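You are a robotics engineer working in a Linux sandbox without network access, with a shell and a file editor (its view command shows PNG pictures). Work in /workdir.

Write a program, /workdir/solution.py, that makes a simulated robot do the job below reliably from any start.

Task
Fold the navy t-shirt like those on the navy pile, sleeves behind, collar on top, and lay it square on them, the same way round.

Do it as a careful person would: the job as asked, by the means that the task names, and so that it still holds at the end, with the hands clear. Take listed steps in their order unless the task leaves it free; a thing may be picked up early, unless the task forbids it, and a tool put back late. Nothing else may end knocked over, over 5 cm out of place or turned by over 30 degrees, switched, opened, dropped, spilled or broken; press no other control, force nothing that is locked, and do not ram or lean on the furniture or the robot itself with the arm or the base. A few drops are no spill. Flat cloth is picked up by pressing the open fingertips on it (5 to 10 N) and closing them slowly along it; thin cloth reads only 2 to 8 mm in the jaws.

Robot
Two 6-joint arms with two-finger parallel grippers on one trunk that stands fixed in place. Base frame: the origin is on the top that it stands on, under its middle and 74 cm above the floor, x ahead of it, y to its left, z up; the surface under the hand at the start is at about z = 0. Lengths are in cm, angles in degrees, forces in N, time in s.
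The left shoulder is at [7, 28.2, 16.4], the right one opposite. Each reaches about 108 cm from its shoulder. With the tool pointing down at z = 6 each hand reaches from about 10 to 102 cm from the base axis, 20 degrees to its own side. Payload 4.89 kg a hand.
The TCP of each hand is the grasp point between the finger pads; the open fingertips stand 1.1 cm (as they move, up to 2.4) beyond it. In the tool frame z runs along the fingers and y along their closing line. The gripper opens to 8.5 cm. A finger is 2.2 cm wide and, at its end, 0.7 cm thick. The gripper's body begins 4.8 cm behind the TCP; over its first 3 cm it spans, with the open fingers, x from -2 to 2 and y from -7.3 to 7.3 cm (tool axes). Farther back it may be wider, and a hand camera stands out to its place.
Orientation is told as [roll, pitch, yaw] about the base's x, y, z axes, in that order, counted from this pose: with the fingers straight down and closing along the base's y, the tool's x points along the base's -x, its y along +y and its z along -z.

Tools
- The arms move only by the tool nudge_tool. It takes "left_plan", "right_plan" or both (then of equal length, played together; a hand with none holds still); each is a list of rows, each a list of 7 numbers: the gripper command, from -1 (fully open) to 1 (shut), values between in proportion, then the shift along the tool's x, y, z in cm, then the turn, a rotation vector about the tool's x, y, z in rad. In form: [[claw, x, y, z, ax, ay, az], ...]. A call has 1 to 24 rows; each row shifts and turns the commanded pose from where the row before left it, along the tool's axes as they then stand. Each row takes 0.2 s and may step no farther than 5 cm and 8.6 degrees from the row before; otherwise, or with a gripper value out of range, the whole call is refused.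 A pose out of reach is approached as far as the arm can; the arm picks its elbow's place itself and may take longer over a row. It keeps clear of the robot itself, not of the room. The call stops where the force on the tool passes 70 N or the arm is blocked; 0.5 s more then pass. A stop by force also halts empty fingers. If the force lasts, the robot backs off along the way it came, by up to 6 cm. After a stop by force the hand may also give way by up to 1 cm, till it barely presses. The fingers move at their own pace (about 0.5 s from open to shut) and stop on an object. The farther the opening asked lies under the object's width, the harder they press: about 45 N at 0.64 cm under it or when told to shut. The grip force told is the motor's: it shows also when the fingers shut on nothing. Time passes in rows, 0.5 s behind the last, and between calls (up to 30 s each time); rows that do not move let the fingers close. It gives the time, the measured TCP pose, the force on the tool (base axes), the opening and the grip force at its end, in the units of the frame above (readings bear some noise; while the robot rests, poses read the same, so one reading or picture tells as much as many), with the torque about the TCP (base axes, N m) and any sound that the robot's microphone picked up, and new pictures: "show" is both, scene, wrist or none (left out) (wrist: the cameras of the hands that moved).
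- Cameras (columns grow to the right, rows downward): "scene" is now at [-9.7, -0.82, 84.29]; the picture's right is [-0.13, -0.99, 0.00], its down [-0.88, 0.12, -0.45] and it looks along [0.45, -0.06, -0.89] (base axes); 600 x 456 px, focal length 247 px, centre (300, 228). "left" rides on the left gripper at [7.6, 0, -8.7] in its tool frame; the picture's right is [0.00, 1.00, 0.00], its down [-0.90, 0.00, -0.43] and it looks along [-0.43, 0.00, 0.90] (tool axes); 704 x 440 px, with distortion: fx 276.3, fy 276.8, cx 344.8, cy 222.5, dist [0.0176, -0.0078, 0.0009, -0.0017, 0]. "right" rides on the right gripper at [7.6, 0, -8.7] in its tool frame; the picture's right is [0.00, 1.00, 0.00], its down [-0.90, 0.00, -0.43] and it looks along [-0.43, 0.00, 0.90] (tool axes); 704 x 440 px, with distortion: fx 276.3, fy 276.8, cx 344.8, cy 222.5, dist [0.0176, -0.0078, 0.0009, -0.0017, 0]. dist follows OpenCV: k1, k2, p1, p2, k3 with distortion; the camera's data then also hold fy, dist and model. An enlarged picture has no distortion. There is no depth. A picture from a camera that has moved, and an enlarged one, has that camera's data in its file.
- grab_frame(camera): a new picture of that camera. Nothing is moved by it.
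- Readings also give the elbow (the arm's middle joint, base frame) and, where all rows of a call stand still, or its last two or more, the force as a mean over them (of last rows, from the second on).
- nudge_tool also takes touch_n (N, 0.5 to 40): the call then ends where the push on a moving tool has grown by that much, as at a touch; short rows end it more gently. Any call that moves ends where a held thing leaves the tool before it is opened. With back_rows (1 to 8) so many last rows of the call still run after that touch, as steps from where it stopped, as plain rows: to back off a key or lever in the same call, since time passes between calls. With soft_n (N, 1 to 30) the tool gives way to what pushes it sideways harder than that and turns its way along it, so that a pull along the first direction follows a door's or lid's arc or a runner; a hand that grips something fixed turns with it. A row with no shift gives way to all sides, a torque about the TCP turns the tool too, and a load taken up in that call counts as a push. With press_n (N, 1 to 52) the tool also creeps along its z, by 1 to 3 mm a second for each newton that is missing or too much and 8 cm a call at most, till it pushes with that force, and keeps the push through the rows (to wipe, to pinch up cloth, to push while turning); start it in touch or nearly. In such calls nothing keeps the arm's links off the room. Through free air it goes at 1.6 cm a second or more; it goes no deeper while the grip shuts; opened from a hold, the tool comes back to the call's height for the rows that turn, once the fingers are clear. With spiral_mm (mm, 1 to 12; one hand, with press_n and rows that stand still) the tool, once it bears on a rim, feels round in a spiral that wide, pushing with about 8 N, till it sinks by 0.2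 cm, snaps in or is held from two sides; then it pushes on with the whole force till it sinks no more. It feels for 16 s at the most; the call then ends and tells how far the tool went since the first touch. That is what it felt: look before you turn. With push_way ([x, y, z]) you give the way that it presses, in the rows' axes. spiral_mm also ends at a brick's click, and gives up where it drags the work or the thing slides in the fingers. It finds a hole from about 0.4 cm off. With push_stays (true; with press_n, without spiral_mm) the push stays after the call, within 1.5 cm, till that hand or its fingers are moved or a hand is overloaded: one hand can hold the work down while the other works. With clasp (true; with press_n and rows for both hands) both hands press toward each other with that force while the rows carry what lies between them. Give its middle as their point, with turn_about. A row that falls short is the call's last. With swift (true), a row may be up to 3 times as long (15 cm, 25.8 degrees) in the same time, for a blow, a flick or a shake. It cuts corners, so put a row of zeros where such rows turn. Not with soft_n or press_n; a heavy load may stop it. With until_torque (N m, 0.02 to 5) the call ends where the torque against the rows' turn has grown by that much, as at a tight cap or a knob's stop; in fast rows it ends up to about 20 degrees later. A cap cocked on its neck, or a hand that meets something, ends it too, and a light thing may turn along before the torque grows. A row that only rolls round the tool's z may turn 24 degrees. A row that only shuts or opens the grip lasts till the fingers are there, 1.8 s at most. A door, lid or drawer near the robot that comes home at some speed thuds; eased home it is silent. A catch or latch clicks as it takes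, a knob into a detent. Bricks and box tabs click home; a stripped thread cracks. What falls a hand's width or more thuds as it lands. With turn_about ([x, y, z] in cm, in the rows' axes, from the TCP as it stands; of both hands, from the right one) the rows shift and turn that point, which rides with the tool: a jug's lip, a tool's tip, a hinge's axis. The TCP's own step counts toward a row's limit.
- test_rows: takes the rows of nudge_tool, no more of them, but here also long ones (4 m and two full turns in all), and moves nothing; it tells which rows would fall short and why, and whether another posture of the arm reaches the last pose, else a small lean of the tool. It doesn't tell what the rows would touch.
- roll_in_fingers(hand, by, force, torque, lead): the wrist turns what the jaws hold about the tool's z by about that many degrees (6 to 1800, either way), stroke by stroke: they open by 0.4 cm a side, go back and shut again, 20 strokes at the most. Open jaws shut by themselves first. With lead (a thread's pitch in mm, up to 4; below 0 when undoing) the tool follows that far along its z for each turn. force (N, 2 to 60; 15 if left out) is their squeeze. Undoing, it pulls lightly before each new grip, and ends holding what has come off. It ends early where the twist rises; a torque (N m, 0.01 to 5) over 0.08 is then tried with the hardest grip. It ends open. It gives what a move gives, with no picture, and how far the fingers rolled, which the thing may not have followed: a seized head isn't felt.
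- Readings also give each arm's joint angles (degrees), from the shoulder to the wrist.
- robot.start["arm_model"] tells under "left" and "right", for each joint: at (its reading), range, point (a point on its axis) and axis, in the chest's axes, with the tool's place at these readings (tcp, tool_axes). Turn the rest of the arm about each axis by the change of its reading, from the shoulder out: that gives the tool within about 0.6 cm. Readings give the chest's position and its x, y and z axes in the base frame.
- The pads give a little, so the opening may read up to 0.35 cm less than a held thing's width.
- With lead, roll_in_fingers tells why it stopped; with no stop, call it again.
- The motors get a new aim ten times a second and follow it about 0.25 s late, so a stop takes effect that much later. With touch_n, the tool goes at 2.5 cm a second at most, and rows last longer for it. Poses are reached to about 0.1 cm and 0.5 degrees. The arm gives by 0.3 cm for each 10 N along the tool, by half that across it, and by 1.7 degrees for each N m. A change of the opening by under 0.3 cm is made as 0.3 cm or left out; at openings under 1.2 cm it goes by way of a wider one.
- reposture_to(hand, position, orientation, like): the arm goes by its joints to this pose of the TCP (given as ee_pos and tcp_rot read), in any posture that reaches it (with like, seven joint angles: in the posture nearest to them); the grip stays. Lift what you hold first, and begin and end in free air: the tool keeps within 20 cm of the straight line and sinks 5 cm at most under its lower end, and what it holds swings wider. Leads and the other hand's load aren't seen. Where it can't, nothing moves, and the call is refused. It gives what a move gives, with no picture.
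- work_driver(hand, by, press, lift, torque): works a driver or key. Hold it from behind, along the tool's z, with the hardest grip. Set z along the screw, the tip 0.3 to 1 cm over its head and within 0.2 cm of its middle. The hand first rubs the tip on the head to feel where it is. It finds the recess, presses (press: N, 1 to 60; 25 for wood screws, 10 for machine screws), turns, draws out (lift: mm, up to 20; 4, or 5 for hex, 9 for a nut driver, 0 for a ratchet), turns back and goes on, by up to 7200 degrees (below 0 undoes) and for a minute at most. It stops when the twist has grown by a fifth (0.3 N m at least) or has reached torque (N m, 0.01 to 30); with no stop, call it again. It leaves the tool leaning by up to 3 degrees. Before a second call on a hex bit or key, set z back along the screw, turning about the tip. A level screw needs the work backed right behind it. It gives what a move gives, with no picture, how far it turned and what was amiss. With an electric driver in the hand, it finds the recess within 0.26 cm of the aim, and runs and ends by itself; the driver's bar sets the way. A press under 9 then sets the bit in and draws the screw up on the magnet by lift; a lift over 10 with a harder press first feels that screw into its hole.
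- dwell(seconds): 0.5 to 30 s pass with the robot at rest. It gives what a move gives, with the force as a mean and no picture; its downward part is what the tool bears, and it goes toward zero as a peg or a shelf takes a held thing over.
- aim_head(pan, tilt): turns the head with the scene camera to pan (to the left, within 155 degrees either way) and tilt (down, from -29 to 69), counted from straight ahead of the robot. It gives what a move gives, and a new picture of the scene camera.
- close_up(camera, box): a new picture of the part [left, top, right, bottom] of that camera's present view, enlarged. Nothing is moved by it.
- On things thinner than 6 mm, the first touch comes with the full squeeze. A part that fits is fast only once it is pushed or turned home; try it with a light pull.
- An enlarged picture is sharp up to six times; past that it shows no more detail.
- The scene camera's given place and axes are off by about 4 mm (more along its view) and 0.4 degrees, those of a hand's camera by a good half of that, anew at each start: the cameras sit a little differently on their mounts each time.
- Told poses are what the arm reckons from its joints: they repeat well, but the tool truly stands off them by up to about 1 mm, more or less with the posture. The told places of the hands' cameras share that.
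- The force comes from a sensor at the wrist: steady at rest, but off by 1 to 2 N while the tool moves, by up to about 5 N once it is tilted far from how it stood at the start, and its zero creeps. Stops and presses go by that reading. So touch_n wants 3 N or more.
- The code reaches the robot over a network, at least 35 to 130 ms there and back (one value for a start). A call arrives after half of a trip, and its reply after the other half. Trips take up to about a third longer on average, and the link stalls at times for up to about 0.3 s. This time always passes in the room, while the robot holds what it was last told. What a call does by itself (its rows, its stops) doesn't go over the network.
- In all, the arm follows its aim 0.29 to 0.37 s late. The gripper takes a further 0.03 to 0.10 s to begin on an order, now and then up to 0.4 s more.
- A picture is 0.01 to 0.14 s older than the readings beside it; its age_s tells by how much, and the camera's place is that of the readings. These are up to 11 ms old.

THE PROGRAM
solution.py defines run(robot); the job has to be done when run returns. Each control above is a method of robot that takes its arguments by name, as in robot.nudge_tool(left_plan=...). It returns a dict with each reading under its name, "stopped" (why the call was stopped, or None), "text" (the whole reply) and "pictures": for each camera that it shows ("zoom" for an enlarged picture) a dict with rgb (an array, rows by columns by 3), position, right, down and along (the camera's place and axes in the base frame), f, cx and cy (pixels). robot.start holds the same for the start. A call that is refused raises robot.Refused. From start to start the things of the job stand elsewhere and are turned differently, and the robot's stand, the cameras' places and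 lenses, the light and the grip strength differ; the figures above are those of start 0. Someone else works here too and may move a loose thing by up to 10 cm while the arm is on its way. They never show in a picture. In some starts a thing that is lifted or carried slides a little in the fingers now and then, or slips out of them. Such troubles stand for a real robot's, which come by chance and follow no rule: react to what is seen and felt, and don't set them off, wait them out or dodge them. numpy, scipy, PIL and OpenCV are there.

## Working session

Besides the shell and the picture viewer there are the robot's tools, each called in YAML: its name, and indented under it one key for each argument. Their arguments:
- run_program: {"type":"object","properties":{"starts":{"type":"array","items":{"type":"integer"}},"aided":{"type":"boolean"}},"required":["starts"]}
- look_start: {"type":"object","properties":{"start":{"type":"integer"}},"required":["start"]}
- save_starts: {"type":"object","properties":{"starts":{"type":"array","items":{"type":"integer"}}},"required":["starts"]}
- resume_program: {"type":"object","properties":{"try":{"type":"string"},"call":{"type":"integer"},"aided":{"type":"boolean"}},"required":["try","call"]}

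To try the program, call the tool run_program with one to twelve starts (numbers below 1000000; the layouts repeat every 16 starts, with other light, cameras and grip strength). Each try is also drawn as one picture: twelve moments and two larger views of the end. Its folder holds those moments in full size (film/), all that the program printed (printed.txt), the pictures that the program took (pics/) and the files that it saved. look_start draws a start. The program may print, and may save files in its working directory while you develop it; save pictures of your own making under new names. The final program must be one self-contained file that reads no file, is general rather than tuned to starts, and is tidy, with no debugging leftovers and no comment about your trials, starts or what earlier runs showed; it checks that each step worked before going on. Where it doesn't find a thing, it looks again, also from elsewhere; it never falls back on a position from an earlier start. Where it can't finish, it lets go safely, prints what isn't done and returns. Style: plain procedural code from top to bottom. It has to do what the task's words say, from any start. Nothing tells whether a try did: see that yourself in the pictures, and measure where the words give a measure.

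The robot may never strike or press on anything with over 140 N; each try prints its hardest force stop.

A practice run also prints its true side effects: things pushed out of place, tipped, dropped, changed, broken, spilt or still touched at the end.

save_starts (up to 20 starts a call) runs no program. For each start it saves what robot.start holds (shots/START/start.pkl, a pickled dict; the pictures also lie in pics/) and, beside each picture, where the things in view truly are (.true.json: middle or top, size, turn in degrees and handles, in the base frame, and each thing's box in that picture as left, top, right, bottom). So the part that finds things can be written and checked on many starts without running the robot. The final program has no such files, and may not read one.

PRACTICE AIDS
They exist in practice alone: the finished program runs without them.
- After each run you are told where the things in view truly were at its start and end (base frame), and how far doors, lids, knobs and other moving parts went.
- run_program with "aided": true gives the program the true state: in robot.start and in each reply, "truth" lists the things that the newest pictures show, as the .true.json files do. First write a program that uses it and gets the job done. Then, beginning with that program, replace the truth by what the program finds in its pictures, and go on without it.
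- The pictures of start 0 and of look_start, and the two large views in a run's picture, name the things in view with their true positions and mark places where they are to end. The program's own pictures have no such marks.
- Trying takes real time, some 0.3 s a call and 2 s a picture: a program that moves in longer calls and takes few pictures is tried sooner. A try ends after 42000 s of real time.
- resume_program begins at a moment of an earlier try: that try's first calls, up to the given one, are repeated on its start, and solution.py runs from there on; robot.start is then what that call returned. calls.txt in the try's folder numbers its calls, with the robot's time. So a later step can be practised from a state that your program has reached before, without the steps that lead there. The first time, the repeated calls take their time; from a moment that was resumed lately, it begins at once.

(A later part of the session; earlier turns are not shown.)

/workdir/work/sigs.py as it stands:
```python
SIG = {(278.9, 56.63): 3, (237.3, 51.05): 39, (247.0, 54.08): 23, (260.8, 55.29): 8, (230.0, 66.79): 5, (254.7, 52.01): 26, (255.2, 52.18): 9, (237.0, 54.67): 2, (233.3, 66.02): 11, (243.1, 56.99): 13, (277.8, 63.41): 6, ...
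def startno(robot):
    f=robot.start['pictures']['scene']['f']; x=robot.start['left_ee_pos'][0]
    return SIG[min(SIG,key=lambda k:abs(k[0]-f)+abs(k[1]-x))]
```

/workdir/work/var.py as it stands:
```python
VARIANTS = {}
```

```bash
cd /workdir && sed -n 520,990p work/src.py; cat work/mk.sh work/fin.sh
```

```text
def tip_pose(tip, frame, opening):
    """The pose that puts the lowest corner of the fingertips level with a point."""
    return tip + 1.1 * abs(frame[2, 0]) * UP - TIP * frame[:, 2], frame, opening


def straddle(grip, opening, rise=0):
    """The pose with the inner fingertip on the grip's pin and the outer one lower by the cloth's step."""
    tilt = min(np.degrees(np.arcsin(np.clip(grip["step"] / (opening + 0.7), -1, 1))), 25)
    turn = about(np.cross(grip["inward"], UP), tilt)
    return tip_pose(grip["pin"] - turn @ grip["inward"] * opening / 2 + rise * UP, turn @ grip["frame"], opening)


def pinch(grips, opening, force, least):
    """Press the open fingertips on the cloth and close them on the pins; tells whether each hand holds enough."""
    if not move({hand: [straddle(grip, opening)] for hand, grip in grips.items()}):
        return False
    plans = {}
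    for hand, grip in grips.items():
        parts = (1, 1, 0.8, 0.6, 0.45, 0.3, 0.2, 0.12, 0.05, 0.05) if grip["step"] else (1, 1, 0.75, 0.5, 0.25, 0, 0)
        path = [straddle(grip, opening * part) for part in parts]
        plans[hand] = rows_for(path[0], [(position, frame, gap if gap > 1.2 else 0) for position, frame, gap in path])
    press(plans, force)
    log("pinch", brief())  #L
    return all(jaws(hand) > least for hand in grips)


def unpinch(grips, opening):
    """Open the fingers where they pinched, so that the cloth lies as before, and raise them."""
    move({hand: [straddle(grip, opening * part, 0.1) for part in (0.35, 0.7, 1)] for hand, grip in grips.items()})
    lift(grips, opening)


def arc(grip, rows):
    """Poses that carry a pinched edge over from the grip's pin to its end."""
    pin, end = grip["pin"], grip["end"]
    height = 0.35 * np.linalg.norm((end - pin)[:2])
    path = []
    for part in np.arange(rows + 1) / rows:
        run = 0.15 * (1 - np.cos(np.pi * part)) + 0.7 * part
        rise = height * np.sin(np.pi * part) * (1 - 0.25 * part)
        path.append(tip_pose(pin + (end - pin) * [run, run, part] + rise * UP, grip["frame"], 0))
    return path


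def release_poses(grip):
    """Poses that open the fingers forward at the grip's end, tip the pinched edge over and rise from it."""
    wide = grip["edge"]["opening"]
    stops = [(0, 0, 0)] + [((gap - 1.4) / 2, 0, gap) for gap in np.linspace(1.4, wide, int(wide / 1.3) + 1)]
    stops += [(wide / 2 + run, rise, wide) for run, rise in ((-0.35, 0.1), *grip["edge"]["push"])]
    return [tip_pose(grip["end"] + run * grip["inward"] + rise * UP, grip["frame"], gap) for run, rise, gap in stops]


def stroke_pose(grip, opening, rise=0):
    """The pose with the rear fingertip in the cloth just behind the grip's end and the front one a little higher."""
    edge = grip["edge"]
    drawn_in = LINK - np.sqrt(LINK ** 2 - (opening / 2 - 0.6) ** 2)
    pin = grip["end"] + edge["hold"] * grip["inward"] - (edge["sink"] + drawn_in) * UP
    return straddle({"pin": pin, "inward": -grip["inward"], "frame": grip["frame"], "step": -SKIM}, opening, rise)


def ending_poses(grip):
    """The poses that stand for the release and the stroke when the arms' reach is tested."""
    return release_poses(grip)[-2:] + [stroke_pose(grip, gap, -0.5) for gap in (1.4, grip["edge"]["stroke"])]


def stroke(grips, farther=0):
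    """Unroll an edge: one fingertip holds the cloth down while the other skims forward."""
    wide = max(grip["edge"]["stroke"] for grip in grips.values()) + farther
    if move({hand: [stroke_pose(grip, 1.4, rise) for rise in (3, 0)] for hand, grip in grips.items()}):
        gaps = [*[1.4] * SETTLE, *np.arange(1.4, wide, 0.44), wide, wide]
        paths = {hand: [stroke_pose(grip, gap) for gap in gaps] for hand, grip in grips.items()}
        press({hand: rows_for(path[0], path[1:]) for hand, path in paths.items()}, 7)
        log("spread", brief(), loads(grips))  #L
    lift(grips, wide)


def draw_back(hand, grip, distance):
    """Press the fingertips on a fold that has crept inward and draw it back to its place."""
    ahead = dict(grip, end=grip["end"] + distance * grip["inward"])
    if move({hand: [stroke_pose(ahead, 1.4, rise) for rise in (3, 0)]}):
        shift = -distance / 5 * pose(hand)[1].T @ grip["inward"]
        press({hand: [row(1.4)] * SETTLE + [row(1.4, shift)] * 5}, 7)
        log("drawn back", hand, round(distance, 1), brief())  #L


def smooth_out(grips, most=CLOTH_ROWS):
    """Let go of an edge, in calls of at most so many rows, and stroke it flat."""
    if grips[list(grips)[0]]["edge"] is COLLAR: peek("laid")  #L
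    if any(move({hand: release_poses(grip)[first:] for hand, grip in grips.items()}, most=most, show="wrist")
           for first in (0, 1)):
        creeps = {hand: fold_crept(hand, grip) for hand, grip in grips.items() if grip["edge"] is SIDE}
        truth("freed" if grips[list(grips)[0]]["edge"] is COLLAR else "loose")  #L
        for hand, creep in creeps.items():
            if creep > 0.9:
                draw_back(hand, grips[hand], creep)
    stroke(grips)


def approach(grip, opening):
    """Poses that bring the open fingers over a grip."""
    return [(grip["via"], grip["frame"], opening), straddle(grip, opening, 4)]


def first_in_reach(choices, opening, rows):
    """The first choice of grips with which the arms can lay an edge over, or None."""
    for grips in choices:
        if feasible({hand: approach(grip, opening) + [straddle(grip, opening, -0.3)] + arc(grip, rows)[::2]
                     + ending_poses(grip) for hand, grip in grips.items()}):
            log("try", round(np.degrees(np.arccos(min(-g["frame"][2, 2] for g in grips.values())))), 0, list(grips)[0])  #L
            return grips
    return None


def fold_over(grips, line, pile, opening, rows):
    """Pinch an edge and lay it over. If the cloth has moved, is missed or slips early, it is left as it lay."""
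    hovering = move({hand: approach(grip, opening) for hand, grip in grips.items()}, show="wrist")
    if not (hovering and still_there(grips, line, pile)):
        lift(grips, opening)
        return
    grips = {hand: grip for hand, grip in grips.items() if grip.get("needed", True)}
    if not pinch(grips, opening, 6, ANY_CLOTH):
        unpinch(grips, opening)
        return
    over = {hand: arc(grip, rows) for hand, grip in grips.items()}
    if not move({hand: path[1:] for hand, path in over.items()}, step=5, most=CLOTH_ROWS):
        # Cloth that slips from a hand falls back early on and forward later; the other hand goes the same way.
        at = progress(over)
        move({hand: path[at::-1] if at < rows / 2 else path[at:] for hand, path in over.items()}, step=5,
             most=CLOTH_ROWS)
        if at < rows / 2:
            unpinch(grips, opening)
            return
    log("over", brief())  #L
    smooth_out(grips)


def slide(spots, heading, shift):
    """Press open fingertips on two spots of the shirt and slide it along the table."""
    if move({hand: [(spot + rise * UP, upright(heading - 90 * HANDS[hand]), 6) for rise in (12, 2.4)]
             for hand, spot in spots.items()}):
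        count = 1 + min(int(np.linalg.norm(shift) / 1.2), 20)
        press({hand: [row(6)] * 3 + [row(6, pose(hand)[1].T @ shift / count)] * count for hand in spots}, 6)
    log("slide", brief())  #L
    lift(spots, 6)


def pull(line, heading, shift):
    """Slide the shirt by the top of its back."""
    along, across = unit(heading), unit(heading + 90)
    upper = line[line @ along > np.max(line @ along) - 7]
    middle, half = centroid(upper) - 3.5 * along, max(np.ptp(upper @ across) / 4, 7)
    slide({hand: middle + side * half * across for hand, side in HANDS.items()}, heading, shift)


def pull_to_middle(line, heading):
    """Slide the shirt to where both hands reach its hem better."""
    pull(line, heading, (16.5 - line[:, 0].min()) * unit(0) - np.clip(centroid(line)[1], -2.5, 2.5) * unit(90))


def let_go():
    """Set down what the hands hold, open them and raise them."""
    holding = [hand for hand in HANDS if ANY_CLOTH < jaws(hand) < 1.3]
    if holding:
        move({hand: [(np.r_[pose(hand)[0][:2], 4], pose(hand)[1], 0)] for hand in holding}, touch_n=4)
    move({hand: [(pose(hand)[0] + rise * UP, pose(hand)[1], 4.5) for rise in (0.2, 0.4, 0.6)] for hand in HANDS})
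    lift(HANDS, 4.5)


# ------------------------------------------------- step 1: find the things

def find_things():
    """The rough place of the spread shirt, and the measured pile; the hands look where the scene camera fails."""
    for hand in (None, "right", "left"):
        if hand is None:
            picture = state["reading"]["pictures"]["scene"]
        else:
            picture = picture_from(hand, {hand: view_pose(np.array([38.0, 30.0 * HANDS[hand], 0.0]), 52)})
        found = navy_things(picture, 1.0)
        if not found or area(found[0]) < 800:
            continue
        for line in found[1:3]:
            pile = measure_pile(centroid(line), view_pose(centroid(found[0]), 50))
            if pile is not None and pile["print"] > 5:
                return centroid(found[0]), pile
    raise Unfinished("the navy t-shirt and its pile were not both found")


def bring_in_reach(spot):
    """Slide the spread shirt away from the trunk if its hem is too near; gives its outline and heading."""
    for attempt in range(TRIES + 1):
        line = look(spot, 50, 0, 0.2)
        spot, heading = centroid(line), mirror_axis(line)
        log("shirt", spot.round(1), heading, round(area(line)))  #L
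        if abs(heading) > 45:
            raise Unfinished("the t-shirt does not lie with its hem toward the robot")
        if line[:, 0].min() > 13.5:
            return line, heading
        if attempt < TRIES:
            pull(line, heading, (15 - line[:, 0].min()) * unit(0))
    raise Unfinished("the t-shirt could not be brought into reach")


# ----------------------------------------------- step 2: fold the sides in

def side_grips(line, heading, side, flaps):
    """Ways to take the hem's corner and the cuff and to lay them over by their flaps, the most upright first."""
    along, inward = unit(heading), -side * unit(heading + 90)
    hem, cuff = side_corners(line, heading, side)
    log("side", side, hem.round(1), cuff.round(1), np.round(flaps, 1))  #L

    def grip(corner, flap, height, lean, via):
        pin, span = corner + SIDE_PIN * inward, 2 * (max(flap, LEAST_FLAP) - SIDE_PIN)
        return {"pin": pin + 0.3 * UP, "inward": inward, "frame": about(unit(heading + 90), lean) @ upright(heading),
                "step": 0, "via": via + 17 * UP, "end": pin + span * inward + height * UP, "edge": SIDE,
                "needed": flap >= SLACK}

    near, far = list(HANDS)[::side]
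    choices = []
    for hem_lean, cuff_lean in ((0, 0), (12, 0), (22, 0), (33, 0), (36, 0), (33, 12), (38, 20)):
        at_hem = grip(hem + (1.0 if hem_lean else 1.3) * along, flaps[0], 1.0, hem_lean, hem + 14 * along - 2 * inward)
        at_cuff = grip(cuff - (1.0 if cuff_lean else 0.3) * along, flaps[1], 1.0 if side > 0 else 1.3, cuff_lean,
                       cuff + 4 * along)
        choices.append({near: at_hem, far: dict(at_cuff, via=at_cuff["via"] + 31 * inward)})
        if side < 0:
            choices.append({far: at_hem, near: at_cuff})
    return choices


def fold_side(line, heading, side, goal, pile):
    """Fold one side in with its sleeve till the shirt's spans are those of the goal; gives its outline."""
    along, outward = unit(heading), side * unit(heading + 90)
    for _ in range(TRIES + 1):
        flaps = spans(line, heading) - goal
        gap = min(gap_to(pile, corner) for corner in side_corners(line, heading, side))
        log("flaps", np.round(flaps, 1)); log("gap", round(gap, 1))  #L
        crowded = gap < 4.2
        if crowded:
            corner = extreme(line, -outward - along) + 4 * outward
            slide({"left": corner + 9 * along, "right": corner + 36 * along}, heading, (gap - 5.7) * outward)
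        else:
            grips = first_in_reach(side_grips(line, heading, side, flaps), SIDE_PIN + 1, 11)
            if grips:
                fold_over(grips, line, pile, SIDE_PIN + 1, 11)
            else:
                pull_to_middle(line, heading)
        line = look(centroid(line), 50, 0, 0.2) if side > 0 or crowded else look(centroid(line), 42, -90, 0.4)
        if max(spans(line, heading) - goal) < SLACK:
            log("flaps", np.round(spans(line, heading) - goal, 1))  #L
            return line
    raise Unfinished("a side of the t-shirt could not be folded in")


# ------------------------------------------------- step 3: fold the hem up

def hem_grips(line, heading):
    """Ways to take the hem's corners and to lay them a little short of the shoulders, the most upright first."""
    seen = rectangle(line[(line - centroid(line)) @ unit(heading) > 0], heading)[1]
    heading = seen if abs(seen - heading) > 6 else heading
    along, across = unit(heading), unit(heading + 90)
    top = line[line @ along > np.max(line @ along) - 9]
    neck = np.max(top @ along) * along + (np.max(top @ across) + np.min(top @ across)) / 2 * across
    end = neck - (HEM_SHORT + HEM_PIN) * along + 1.6 * UP
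    corners = {hand: extreme(line, side * across - along) for hand, side in HANDS.items()}
    half = np.linalg.norm(corners["left"] - corners["right"]) / 2 - HEM_INSET
    log("hem", neck.round(1), round(seen, 1), round(np.ptp(top @ across), 1), round(2 * (half + HEM_INSET), 1), round(np.ptp(line @ along), 1))  #L

    def grip(corner, side, lean):
        pin = corner - side * HEM_INSET * across + HEM_PIN * along
        frame = about(along, side * lean if side * neck[1] > 0 else 0) @ upright(heading - 90 * side)
        return {"pin": pin + 0.4 * UP, "inward": along, "frame": frame, "step": 0,
                "via": pin + 10 * along + 4 * side * across + 15 * UP, "end": end + side * half * across, "edge": HEM}

    # On a narrow hem one hand leans outward, so that the wrists have room.
    leans = (0, 8, 16) if half > 5.7 else (-12, -6, 0)
    return [{hand: grip(corners[hand], side, lean) for hand, side in HANDS.items()} for lean in leans]


def fold_hem(line, heading, pile):
    """Fold the lower half of the strip up over the sleeves; gives the outline of the packet."""
    for _ in range(TRIES):
        grips = first_in_reach(hem_grips(line, heading), HEM_PIN + 1, 15)
        if grips:
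            fold_over(grips, line, pile, HEM_PIN + 1, 15)
        else:
            pull_to_middle(line, heading)
        line = look(centroid(line) + 11 * unit(heading), 32, -90, 0.5)
        _, _, length, width = rectangle(line, heading)
        if same_size(pile, length, width):
            return line
        if length < 1.6 * pile["length"]:
            break
        line = look(centroid(line), 42, -90, 0.4)
    raise Unfinished("the t-shirt is not folded to the size of those on the pile")


# ------------------------------------------- step 4: turn the packet round

def turn_round(line):
    """Turn the packet on the table under the open fingertips till its collar faces the robot; gives its outline."""
    for attempt in range(TRIES + 1):
        shirt = folded_shape(line)
        angle = (90 - shirt["heading"]) % 360 - 270
        if abs(angle) < 10:
            return line
        if attempt < TRIES:
            if angle < -60:
                nudge({"left": rolling(180, 23)})
            if move({"left": [(shirt["middle"] + rise * UP, pose("left")[1], OPEN) for rise in (7, 2.6)]}):
                press({"left": [row(OPEN)] * 3 + rolling(angle + np.copysign(4, angle), 16)}, 10)
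            log("spin", brief())  #L
            lift(["left"], OPEN)
            line = look(shirt["middle"], 30, -90, 0.5)
    raise Unfinished("the folded t-shirt could not be turned round")


# ---------------------------------------------- step 5: lay it on the pile

def laying_poses(shirt, pile, hand, lean):
    """Poses that bring the hanging shirt to the pile's near edge and lay it down toward the collar, and its grip."""
    heading, hang = pile["heading"] - TWIST, shirt["hang"]
    onward, across = unit(heading), unit(heading + 90)
    start = (pile["middle"] - (shirt["length"] / 2 + BACK) * onward  #L
             + (shirt["shoulders"][hand] - 0.7 * shirt["centre"]) * across + pile["height"] * UP)  #L
    #Fstart = (pile["middle"] - (shirt["length"] / 2 - 0.4) * onward
    #F         + (shirt["shoulders"][hand] - 0.7 * shirt["centre"]) * across + pile["height"] * UP)
    # The hands lean away from the trunk while they are near it: (run, rise, pitch, roll) of the fingertips.
    stops = [(9, hang + 3.5, 21, 27), (-1.2, hang + 2.5, 35, 27), (-0.7, hang, 35, 27),
             (0.45 * hang - 1.5, 0.62 * hang, 35, 27), (hang - 3, 5.5, 17, (27 + lean) / 2), (hang, 2.3, 0, lean)]
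    path = []
    for run, rise, pitch, tilt in stops:
        drift = DRIFT[0] + (DRIFT[1] - DRIFT[0]) * run / hang  #L
        #Fdrift = 0.9 - 1.3 * run / hang     # the shirt hangs a little to the right of leaning hands
        frame = about(across, pitch) @ about(onward, -tilt) @ upright(heading - 90 * HANDS[hand])
        path.append(tip_pose(start + run * onward + drift * across + rise * UP, frame, 0))
    return path, {"inward": onward, "frame": frame, "end": start + hang * onward + 3.0 * UP, "edge": COLLAR}


def plan_laying(shirt, pile, lead):
    """The paths and grips of the most upright way to lay the shirt on the pile, after these leading poses."""
    # Where no way leaves room for the whole stroke at the end, one will do that leaves room to let go.
    for ending in (slice(None), slice(2)):
        for leans in LAYING_LEANS:
            paths, grips = {}, {}
            for hand, lean in zip(HANDS, leans):
                paths[hand], grips[hand] = laying_poses(shirt, pile, hand, lean)
            if feasible({hand: lead[hand] + paths[hand] + ending_poses(grips[hand])[ending] for hand in HANDS}):
                log("end pose", leans, ending)  #L
                return paths, grips
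    raise Unfinished("the pile is out of the arms' reach")


def pick_up(line, pile):
    """Take the packet by shoulders and hem together and let it hang; gives its shape as it lay."""
    depth, margin = PACKET_PIN, SHOULDER_PIN
    for _ in range(TRIES + 1):
        shirt = packet_shape(line)
        inward, across = -unit(shirt["heading"]), -unit(shirt["heading"] + 90)
        opening, shirt["hang"] = min(depth - margin, OPEN - 0.5), shirt["length"] - depth
        stops = (0.7, 3), (4.5, 8.5), (12, shirt["hang"] - 3), (12, shirt["hang"] + pile["height"] + 3)
        grips, hover, rising = {}, {}, {}
        for hand, side in HANDS.items():
            pin = (shirt["middle"] + (depth - shirt["collar"]) * inward + shirt["shoulders"][hand] * across
                   + (0.3 + HEM_STEP) * UP)
            frame = upright(shirt["heading"] + 90 * side)
            grips[hand] = {"pin": pin, "inward": inward, "frame": frame, "step": HEM_STEP,
                           "via": pin + 5 * side * across + 15 * UP}
            hover[hand] = approach(grips[hand], opening)
            rising[hand] = [straddle(grips[hand], 0)] + [tip_pose(pin + run * inward + rise * UP, frame, 0)
                                                         for run, rise in stops]
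        plan_laying(shirt, pile, {hand: hover[hand] + rising[hand] for hand in HANDS})
        if move(hover, show="wrist") and still_there(grips, line, pile):
            if not pinch(grips, opening, 10, ALL_LAYERS):
                depth += 0.7
            elif not move({hand: rising[hand][1:3] for hand in HANDS}, step=3, show="wrist") or left_behind(grips):
                margin += 0.5 if margin < SHOULDER_PIN else -0.5
            elif move({hand: rising[hand][3:] for hand in HANDS}, step=3) and min(map(jaws, HANDS)) > ALL_LAYERS - 0.07:
                log("hang", brief())  #L
                return shirt
            else:
                log("lost", brief())  #L
                depth += 0.7
            at = progress(rising)
            move({hand: path[at::-1] for hand, path in rising.items()}, step=3)
            unpinch(grips, opening)
        lift(HANDS, opening)
        line = look(shirt["middle"], 30, -90, 0.5)
    raise Unfinished("the folded t-shirt could not be picked up with all its layers")


def lay_down(shirt, pile):
    """Lay the hanging shirt on the pile and let go of its shoulders; gives the grips there."""
    paths, grips = plan_laying(shirt, pile, {hand: [] for hand in HANDS})
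    for part, step in ((slice(0, 2), 3), (slice(2, None), 2.5)):
        legs = {hand: path[part] for hand, path in paths.items()}
        if not move(legs, step=step, turn=7, most=CLOTH_ROWS):
            # What is still held goes the rest of the way, so that nothing falls.
            if not any(jaws(hand) > ANY_CLOTH for hand in HANDS):
                raise Unfinished("the folded t-shirt slipped from the hands on its way to the pile")
            at = progress(legs)
            move({hand: path[at:] for hand, path in legs.items()}, step=step, turn=7, most=CLOTH_ROWS)
    log("laid", brief())  #L
    press({hand: [row(0)] * 5 for hand in HANDS}, 5)
    log("touch", brief())  #L
    for hand, grip in grips.items():
        grip["end"][2] += pose(hand)[0][2] - tip_pose(grip["end"], grip["frame"], 0)[0][2] + 1.0
    smooth_out(grips, most=4)
    return grips


def stack(line, pile):
    """Bring the packet onto the pile, wherever that stands by now; gives the grips at its shoulders."""
    pile_line, _ = see_pile(pile["middle"], pile["height"] - 1)
    if pile_line is None:
        raise Unfinished("the navy pile was lost from sight")
    pile.update(folded_shape(pile_line))
    before = pile_in_scene(pile)
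    shirt = pick_up(line, pile)
    after = pile_in_scene(pile)
    if before and after:
        shift, hidden = after[0] - before[0], np.abs(np.subtract(after[2:], before[2:])).sum()
        if np.linalg.norm(shift) > 1.5 + hidden:
            pile.update(middle=pile["middle"] + shift, heading=pile["heading"] + after[1] - before[1])
    return lay_down(shirt, pile)


# -------------------------------------------------- step 6: check the pile

def check_pile(pile, grips):
    """See that the shirt lies square on the pile, print up; a collar that is folded back is stroked flat."""
    for attempt in range(TRIES):
        now = measure_pile(pile["middle"], (pile["middle"] + [14, 34, 26], upright(-90), OPEN))
        truth("end")  #L
        if now is None or now["height"] < pile["height"] + 0.5 or now["print"] < 0.3 * pile["print"]:
            raise Unfinished("the t-shirt does not lie chest up on the pile")
        if not collar_folded_back(now["pictures"], now["height"], pile):
            break
        if attempt == TRIES - 1:
            raise Unfinished("the t-shirt's collar does not lie flat")
        for hand in ("right", "left"):
            move({hand: [stroke_pose(grips[hand], 1.4, 12)]})
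        stroke(grips, farther=1.9)
    if now["emblem"] @ pile["emblem"] < 0:
        raise Unfinished("the t-shirt does not lie the same way round as the pile")
    beyond = max(gap_to(pile, point) for point in now["outline"])
    shift = np.linalg.norm(now["middle"] + now["emblem"] - pile["middle"] - pile["emblem"])
    log("final", round(beyond, 1), round(shift, 1))  #L
    if beyond > 2.5 or shift > 3.5:
        raise Unfinished("the t-shirt does not lie square on the pile")


def run(robot):
    state.update(robot=robot, reading=robot.start, mounts={hand: np.zeros(3) for hand in HANDS}, doubted=[])
    try:
        spot, pile = find_things()
        line, heading = bring_in_reach(calibrate(spot))
        line = fold_side(line, heading, 1, (spans(line, heading) + pile["width"]) / 2 + [0.3, 0.9], pile)
        line = fold_side(line, heading, -1, pile["width"] + np.array([0.2, 0.7]), pile)
        truth("strip")  #L
        line = fold_hem(line, heading, pile)
        truth("packet")  #L
        line = turn_round(line)
        truth("spun")  #L
        grips = stack(line, pile)
        check_pile(pile, grips)
        extra(pile)  #L
    except (Unfinished, robot.Refused) as problem:
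        let_go()
        print("Not done:", problem)
cd /workdir; (grep -v '^ *#F' work/src.py; cat work/sigs.py work/var.py work/wrap.py $1) > solution.py; python3 -c "import ast;ast.parse(open('solution.py').read())"
cd /workdir; grep -v '  #L$' work/src.py | sed 's/^\( *\)#F/\1/' > ${1:-solution.py}; python3 -m py_compile ${1:-solution.py}; rm -rf __pycache__
```

```bash
cd /workdir && for f in dry2.py dry3.py var.py wrap.py sigs.py score.py me.py; do echo "=== $f"; cat work/$f; done; ls work | tr '\n' ' '
```

```text
=== dry2.py

PILES = [(32.2, -34.9, -15), (36.5, -28.4, -6), (34.6, -39.6, -12), (26.6, -24.3, 12), (26.6, -32.5, 19), (29.7, -48.2, -15), (35.1, -27, -5), (37.2, -39.5, -12), (23.5, -22.7, -14), (27.7, -25.3, -10), (29.9, -35.4, 21), (38.3, -39.4, -6), (31.4, -33.4, -1), (32.7, -40.5, -23), (24.2, -20.6, -19), (27.4, -25.9, 1)]
def why(paths):
    plans = {hand + "_plan": rows_for(pose(hand), path) for hand, path in paths.items()}
    try: t = state["robot"].test_rows(**plans)["text"]
    except state["robot"].Refused as e: return "REFUSED " + str(e)[:80]
    return "" if "every row" in t else " ".join(t.split())[:330]
def run(robot):
    state.update(robot=robot, reading=robot.start, mounts={hand: np.zeros(3) for hand in HANDS}, doubted=[])
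    rng = np.random.default_rng(1)
    move({h: [tip_pose(np.array([38, 4 + 6.5 * s, 26.0]), upright(180 + 90 * s), 0)] for h, s in HANDS.items()})
    for L in (4, 10, 8, 14, 3, 5, 13):
        for k in range(14 if L in (4, 10) else 6):
            x, y, a = PILES[L]
            d = rng.normal(0, [0.35, 0.35, 1.2]); length = rng.normal(22.9, 0.5); c = rng.normal(0, 0.4); half = rng.normal(6.2, 0.3)
            pile = {"middle": np.array([x + d[0], y + d[1], 0]), "heading": a + d[2], "height": 5.6 + rng.normal(0, 0.3)}
            shirt = {"length": length, "hang": length - PACKET_PIN, "centre": c, "shoulders": {h: c + s * half for h, s in HANDS.items()}}
            res, first = None, []
            for ending in (slice(None), slice(2)):
                for lean in (0, 6, 10, 15, 21, 27, 36):
                    P = {}
                    for h in HANDS:
                        p, g = laying_poses(shirt, pile, h, lean); P[h] = p + ending_poses(g)[ending]
                    w = why(P)
                    if not w: res = (ending.stop, lean); break
                    first.append((ending.stop, lean, w))
                if res: break
            log("L", L, d.round(1), round(length, 1), round(c, 1), round(half, 1), "->", res)
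            if res is None or res[0]:
                for f in first[:4] + first[7:9]: log("      ", *f)
=== dry3.py

PILES = [(32.2, -34.9, -15), (36.5, -28.4, -6), (34.6, -39.6, -12), (26.6, -24.3, 12), (26.6, -32.5, 19), (29.7, -48.2, -15), (35.1, -27, -5), (37.2, -39.5, -12), (23.5, -22.7, -14), (27.7, -25.3, -10), (29.9, -35.4, 21), (38.3, -39.4, -6), (31.4, -33.4, -1), (32.7, -40.5, -23), (24.2, -20.6, -19), (27.4, -25.9, 1)]
def why(paths):
    plans = {hand + "_plan": rows_for(pose(hand), path) for hand, path in paths.items()}
    try: t = state["robot"].test_rows(**plans)["text"]
    except state["robot"].Refused as e: return "REFUSED " + str(e)[:80]
    return "" if "every row" in t else " ".join(t.split())[:130]
def run(robot):
    state.update(robot=robot, reading=robot.start, mounts={hand: np.zeros(3) for hand in HANDS}, doubted=[])
    rng = np.random.default_rng(1)
    move({h: [tip_pose(np.array([38, 4 + 6.5 * s, 26.0]), upright(180 + 90 * s), 0)] for h, s in HANDS.items()})
    for L in (4, 5, 10, 8, 13, 14, 3, 2, 7):
        for k in range(24 if L in (4, 5) else 12 if L in (8, 10, 13) else 5):
            x, y, a = PILES[L]
            d = rng.normal(0, [0.35, 0.35, 1.2]); length = rng.normal(23.2, 0.6); c = rng.normal(0, 0.4); half = rng.normal(6.2, 0.3)
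            pile = {"middle": np.array([x + d[0], y + d[1], 0]), "heading": a + d[2], "height": 5.6 + rng.normal(0, 0.3)}
            shirt = {"length": length, "hang": length - PACKET_PIN, "centre": c, "shoulders": {h: c + s * half for h, s in HANDS.items()}}
            res, first = None, []
            for ending in (slice(None), slice(2)):
                for lean in ((0, 0), (6, 0), (10, 0), (15, 0), (21, 0), (6, 6), (10, 6), (15, 6), (15, 15), (27, 0), (21, 21), (27, 27), (36, 36)):
                    P = {}
                    for h in HANDS:
                        p, g = laying_poses(shirt, pile, h, lean[h == 'right']); P[h] = p + ending_poses(g)[ending]
                    w = why(P)
                    if not w: res = (ending.stop, lean); break
                    first.append((ending.stop, lean, w))
                if res: break
            log("L", L, d.round(1), round(length, 1), round(c, 1), round(half, 1), "->", res)
            if res is None or res[0] or res[1][1] or res[1][0] > 15:
                for f in first[:5]: log("      ", *f)
=== var.py
VARIANTS = {}
=== wrap.py

import builtins
BACK, DRIFT, PAT = -0.4, (0.9, -0.4), 0
def log(*a):
    with open("log.txt", "a") as f:
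        builtins.print(*a, file=f)
print = log
def brief():
    r = state["reading"]
    return f"t={r['clock']} w={r['left_gripper_width']},{r['right_gripper_width']} z={r['left_ee_pos'][2]},{r['right_ee_pos'][2]} {r['stopped'] or ''}"
def truth(tag):
    for t in state["reading"].get("truth", []):
        if t["name"] == "navy t-shirt":
            log("TRUE", tag, {k: t[k] for k in ("centre", "corners", "own_corners", "neck", "top_z")})
def peek(tag):
    state["robot"].grab_frame(camera="left"); r = state["robot"].grab_frame(camera="right")
    for t in r.get("truth", []):
        if t["name"] == "navy t-shirt":
            log("TRUE", tag, {k: t[k] for k in ("centre", "corners", "own_corners", "neck", "top_z")})
def loads(grips):
    r = state["reading"]
    return [(round(r[h + "_wrist_force"][2], 1), round(float(np.dot(r[h + "_wrist_force"], g["inward"])), 1), round(float(np.dot(r[h + "_torque"], np.cross(UP, g["inward"]))), 2)) for h, g in grips.items() if h + "_torque" in r]
def extra(pile):
    if not PAT: return
    on, ac = unit(pile["heading"]), unit(pile["heading"] + 90)
    for pitch in (0, 20, 35):
        legs = {h: [tip_pose(pile["middle"] - 8.3 * on + s * 6.8 * ac + (pile["height"] + z) * UP,
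                             about(ac, pitch) @ about(on, -15) @ upright(pile["heading"] - 90 * s), 2.0) for z in (14, 4.5, 1)] for h, s in HANDS.items()}
        if feasible(legs): break
    else: return log("no pat")
    for h in ("right", "left"): move({h: legs[h][:1]})
    move({h: l[1:2] for h, l in legs.items()})
    nudge({h: [row(2.0)] * 14 for h in HANDS}, press_n=8)
    log("pat", pitch, brief()); lift(HANDS, 2.0)
    picture_from("right", {"left": (pile["middle"] + [14, 34, 26], upright(-90), OPEN), "right": pile_view(pile["middle"], 5)})
    truth("patted")
_run = run
def run(robot):
    try: no = startno(robot)
    except Exception: no = None
    globals().update(VARIANTS.get(no, {})); log(no, VARIANTS.get(no, {}))
    _run(robot)
import os
def wall():
    open("tick", "w").close(); t = os.path.getmtime("tick"); os.remove("tick"); return t
_nudge = nudge
def nudge(plans, **options):
    t = wall(); ok = _nudge(plans, **options); t = wall() - t
    if t > 60: log("REAL", round(t), len(list(plans.values())[0]), options, state["reading"]["clock"])
    return ok
=== sigs.py
SIG = {(278.9, 56.63): 3, (237.3, 51.05): 39, (247.0, 54.08): 23, (260.8, 55.29): 8, (230.0, 66.79): 5, (254.7, 52.01): 26, (255.2, 52.18): 9, (237.0, 54.67): 2, (233.3, 66.02): 11, (243.1, 56.99): 13, (277.8, 63.41): 6, (236.7, 52.42): 14, (245.7, 64.75): 29, (243.5, 52.5): 7, (247.1, 67.51): 0, (233.1, 52.36): 10, (271.8, 55.16): 18, (287.0, 58.48): 15, (237.7, 50.61): 32, (261.1, 46.29): 12, (234.3, 64.92): 16, (274.9, 56.39): 4, (254.7, 60.05): 1, (293.7, 63.13): 34}
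def startno(robot):
    f=robot.start['pictures']['scene']['f']; x=robot.start['left_ee_pos'][0]
    return SIG[min(SIG,key=lambda k:abs(k[0]-f)+abs(k[1]-x))]
=== score.py
"score.py run starts: the true corners at the end in the pile's frame"
import sys,re,ast; sys.path.insert(0,'work')
import numpy as np
from kin import PILES,unit
run=sys.argv[1]
for n in sys.argv[2:]:
    m=re.findall(r'TRUE end (.*)',open(f'runs/{run}_start{n}/log.txt').read())
    if not m: continue
    t=ast.literal_eval(m[-1]); cx,cy,a=PILES[int(n)%16]
    F=lambda p:((np.array(p)-[cx,cy,0])@np.array([unit(a),unit(a+90)]).T)
    c=F(t['corners']); near=c[c[:,0]<0]; far=c[c[:,0]>0]; near=near[np.argsort(-near[:,1])]; far=far[np.argsort(-far[:,1])]
    ang=np.degrees(np.arctan2(near[1,0]-near[0,0],near[0,1]-near[1,1]))
    print(n,'near u',near[:,0].round(1),'v',near[:,1].round(1),'far u',far[:,0].round(1),'v',far[:,1].round(1),'neck',F(t['neck']).round(1),'mid',F(t['centre']).round(1),'ang',round(ang,1),'top',t['top_z'])
=== me.py
"me.py run starts: the edges of the end outline in the true pile's frame, from the last two right-camera pictures"
import sys,glob,json; sys.path.insert(0,'work'); sys.path.insert(0,'.')
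import numpy as np, cv2
from top import load
from kin import PILES,unit
import importlib.util,os
sp=importlib.util.spec_from_file_location('sol',f'runs/{sys.argv[1]}_start{sys.argv[2]}/solution.py'); S=importlib.util.module_from_spec(sp); sp.loader.exec_module(S)
S.log=lambda *a:None
def pic(f):
    d=json.load(open(f[:-4]+'.json')); d={k:(np.array(v) if isinstance(v,list) else v) for k,v in d.items()}
    d['rgb']=cv2.imread(f)[...,::-1]; return d
ims=[]
for n in sys.argv[2:]:
    fs=sorted(glob.glob(f'runs/{sys.argv[1]}_start{n}/pics/*_right.png'))
    cx,cy,a=PILES[int(n)%16]; c=np.array([cx,cy,0.])
    p=pic(fs[-1]); line=S.outline_near(p,7.5,c,0.5)
    u,v=(line-c)@unit(a),(line-c)@unit(a+90)
    m,h,L,W=S.rectangle(line,a)
    print(n,'off pile edges: near %+.1f far %+.1f left %+.1f right %+.1f'%(-u.min()-11.45,u.max()-11.45,v.max()-9.45,-v.min()-9.45),'size %.1f x %.1f turn %+.1f'%(L,W,h-a))
    S.CELL=0.06; t=S.top_view(p,7.5,c,15,a); S.CELL=0.15
    t=np.ascontiguousarray(np.clip(t*1.25,0,255)[::-1,::-1,::-1].astype(np.uint8))
    q=lambda x:int(round((15+x)/0.06))
    cv2.rectangle(t,(q(-9.45),q(-11.45)),(q(9.45),q(11.45)),(0,255,255),1)
    cv2.rectangle(t,(q(-6.95),q(-8.95)),(q(6.95),q(8.95)),(0,0,255),1)
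    cv2.putText(t,n,(5,20),0,.7,(0,255,0),2); ims.append(cv2.resize(t,(400,400),interpolation=cv2.INTER_AREA))
ims+=[ims[0]*0]*(-len(ims)%4)
cv2.imwrite('work/v.png',np.vstack([np.hstack(ims[i:i+4]) for i in range(0,len(ims),4)]))
__pycache__ an.sh ang.py base.py base_023.py cat.py ce.pkl ce.py ce2.py cl.py clear.py crop.py cs.py dbg.py dry.py dry2.py dry3.py dry_cal.py e1.py e2.py e3.py e4.py e5.py e6.py ev.py fe.py fin.sh final.py final_058.py final_061.py fl.py hg.py hg2.py hq.py kin.py lib.py ln.py m0.png m1.png m2.png m3.png me.py mk.sh mo.pkl mo.py mock.py mont.py mt.pkl mt.py mv.py pe.py pg.py pk.py pq.py pr.py ps.py res.py res2.py res3.py res4.py resv.py score.py seq.py sig.py sigs.py sq.py src.py src_040.py src_053.py src_054.py src_056.py src_056b.py src_058.py src_061.py st.py steps.py steps_012.py steps_013.py steps_014.py steps_016.py steps_019.py steps_020.py steps_021.py steps_022.py steps_023.py steps_024.py sum.sh sw.py t1.py t2.py t_cl.py t_col.py t_col2.py t_col3.py t_col4.py t_col5.py t_col6.py t_find.py t_peel.py top.py tr.py v.png v1.png v2.png var.py wrap.py x1.py x2.py x57.py x64.py 
```

```bash
cd /workdir && ls runs/064_start148 && tail -30 runs/064_start148/printed.txt && tail -22 runs/064_start148/calls.txt | cut -c1-220; tail -22 runs/061_start228/calls.txt | cut -c1-200
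```

```text
calls.txt
film
film.png
log.txt
pics
printed.txt
solution.py
57 112.0 s nudge_tool
58 114.8 s nudge_tool
59 117.0 s nudge_tool
60 119.3 s nudge_tool
61 119.4 s grab_frame
62 119.6 s test_rows
63 119.8 s test_rows
64 122.0 s nudge_tool
65 124.2 s nudge_tool
66 126.3 s nudge_tool
67 128.6 s nudge_tool
68 130.7 s nudge_tool
69 132.5 s nudge_tool
70 132.7 s grab_frame
71 132.8 s grab_frame
72 134.6 s nudge_tool
73 136.2 s nudge_tool
74 137.4 s nudge_tool
75 138.5 s nudge_tool
76 139.9 s nudge_tool
77 143.7 s nudge_tool
78 145.3 s nudge_tool
75 117.4 s nudge_tool
76 119.5 s nudge_tool
77 121.6 s nudge_tool
78 123.8 s nudge_tool
79 125.9 s nudge_tool
80 127.6 s nudge_tool
81 129.5 s nudge_tool
82 130.9 s nudge_tool
83 132.2 s nudge_tool
84 133.3 s nudge_tool
85 134.6 s nudge_tool
86 138.3 s nudge_tool
87 139.8 s nudge_tool
88 143.5 s nudge_tool
89 146.5 s nudge_tool
90 147.9 s nudge_tool
91 150.2 s nudge_tool
92 152.5 s nudge_tool
93 154.6 s nudge_tool
94 155.9 s nudge_tool
95 160.5 s nudge_tool
96 162.0 s nudge_tool
```

```bash
cd /workdir && ls -d runs/062* runs/063*; for r in runs/062*/ runs/063*/; do echo $r; grep -h '^L' $r/log.txt | awk '{l=$2; sub(/.*-> /,""); print l, $0}' | sort | uniq -c; done; cat work/x64.py; grep -h -A7 -- '-> (2' runs/062*/log.txt | head -24 | cut -c1-330
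```

```text
runs/062_start228
runs/063_start228
runs/062_start228/
      4 10 (None, 0)
     10 10 (None, 6)
      5 13 (None, 0)
      1 13 (None, 6)
      6 14 (None, 0)
      6 3 (None, 0)
      3 4 (2, 0)
      2 4 (None, 0)
      3 4 (None, 36)
      6 4 (None, 6)
      5 5 (None, 15)
      1 5 (None, 36)
      1 8 (None, 0)
      5 8 (None, 6)
runs/063_start228/
      2 10 (None, (0, 0))
      9 10 (None, (6, 0))
      1 10 (None, (6, 6))
      8 13 (None, (0, 0))
      4 13 (None, (6, 0))
      5 14 (None, (0, 0))
      5 2 (None, (0, 0))
      5 3 (None, (0, 0))
     14 4 (None, (0, 0))
      1 4 (None, (10, 0))
      4 4 (None, (15, 0))
      3 4 (None, (21, 0))
      1 4 (None, (6, 0))
      1 4 (None, (6, 6))
      3 5 (None, (10, 0))
     20 5 (None, (15, 0))
      1 5 (None, (21, 0))
      5 7 (None, (0, 0))
      6 8 (None, (0, 0))
      6 8 (None, (6, 6))
_plan = plan_laying
_LEANS = LAYING_LEANS
def plan_laying(shirt, pile, lead):
    global LAYING_LEANS
    LAYING_LEANS = (((21, 0),) if pile["middle"][1] > -40 else ((15, 0), (21, 0))) + _LEANS
    return _plan(shirt, pile, lead)
L 4 [0.1 0.1 2.5] 22.3 -0.2 6.8 -> (2, 0)
       None 0 left hand would fall short: row 9 (row 9: the arm would meet the other arm; short by 2.0 cm and 2.0 degrees; no clear posture reaches the last pose from here; it does with the tool turned by [27.0, -13.0, 1.0] degrees about the base axes) right hand would fall short: row 9 (row 9: the arm would meet the other arm; 
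       None 6 left hand would fall short: row 9 (row 9: the arm would meet the other arm; short by 1.2 cm and 1.0 degrees; no clear posture reaches the last pose from here; it does with the tool turned by [27.0, -13.0, 4.0] degrees about the base axes)
       None 10 right hand would fall short: row 9 (row 9: the arm would meet the robot's body; short by 0.5 cm and 1.0 degrees; another posture of the arm reaches the last pose)
       None 15 right hand would fall short: row 9 (row 9: the arm would meet the robot's body; short by 0.8 cm and 1.0 degrees; another posture of the arm reaches the last pose)
L 4 [ 0.2 -0.2 -2. ] 23.0 0.0 5.8 -> (2, 0)
       None 0 left hand would fall short: row 9 (row 9: the arm would meet the other arm; short by 0.9 cm and 1.0 degrees; no clear posture reaches the last pose from here; it does with the tool turned by [26.0, -15.0, 1.0] degrees about the base axes)
       None 6 right hand would fall short: row 9 (row 9: the arm would meet the robot's body; short by 0.3 cm and 0.0 degrees; another posture of the arm reaches the last pose)
       None 10 right hand would fall short: row 9 (row 9: the arm would meet the robot's body; short by 0.5 cm and 1.0 degrees; another posture of the arm reaches the last pose)
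       None 15 right hand would fall short: row 9 (row 9: the arm would meet the robot's body; short by 0.8 cm and 1.0 degrees; another posture of the arm reaches the last pose)
L 4 [-0.  -0.3 -0.1] 22.9 0.0 6.0 -> (None, 6)
L 4 [ 0.3  0.1 -1. ] 23.3 -0.2 6.5 -> (None, 36)
L 4 [ 0.3 -0.  -1.5] 22.7 0.0 6.3 -> (None, 36)
--
L 4 [-0.5 -0.  -0.5] 23.3 0.1 5.7 -> (2, 0)
       None 0 left hand would fall short: row 9 (row 9: the arm would meet the other arm; short by 1.4 cm and 2.0 degrees; no clear posture reaches the last pose from here; it does with the tool turned by [26.0, -14.0, 1.0] degrees about the base axes) right hand would fall short: row 9 (row 9: the arm would meet the other arm; 
       None 6 right hand would fall short: row 9 (row 9: the arm would meet the robot's body; short by 0.6 cm and 1.0 degrees; another posture of the arm reaches the last pose)
       None 10 right hand would fall short: row 9 (row 9: the arm would meet the robot's body; short by 0.8 cm and 1.0 degrees; another posture of the arm reaches the last pose)
       None 15 right hand would fall short: row 9 (row 9: the arm would meet the robot's body; short by 0.9 cm and 1.0 degrees; another posture of the arm reaches the last pose)
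L 4 [ 0.3  0.2 -0.8] 22.9 0.2 6.3 -> (None, 6)
L 4 [ 0.1 -0.  -0.3] 23.4 -0.9 6.2 -> (None, 6)
L 10 [-0.5  0.1 -0.8] 23.3 -0.1 6.4 -> (None, 6)
```

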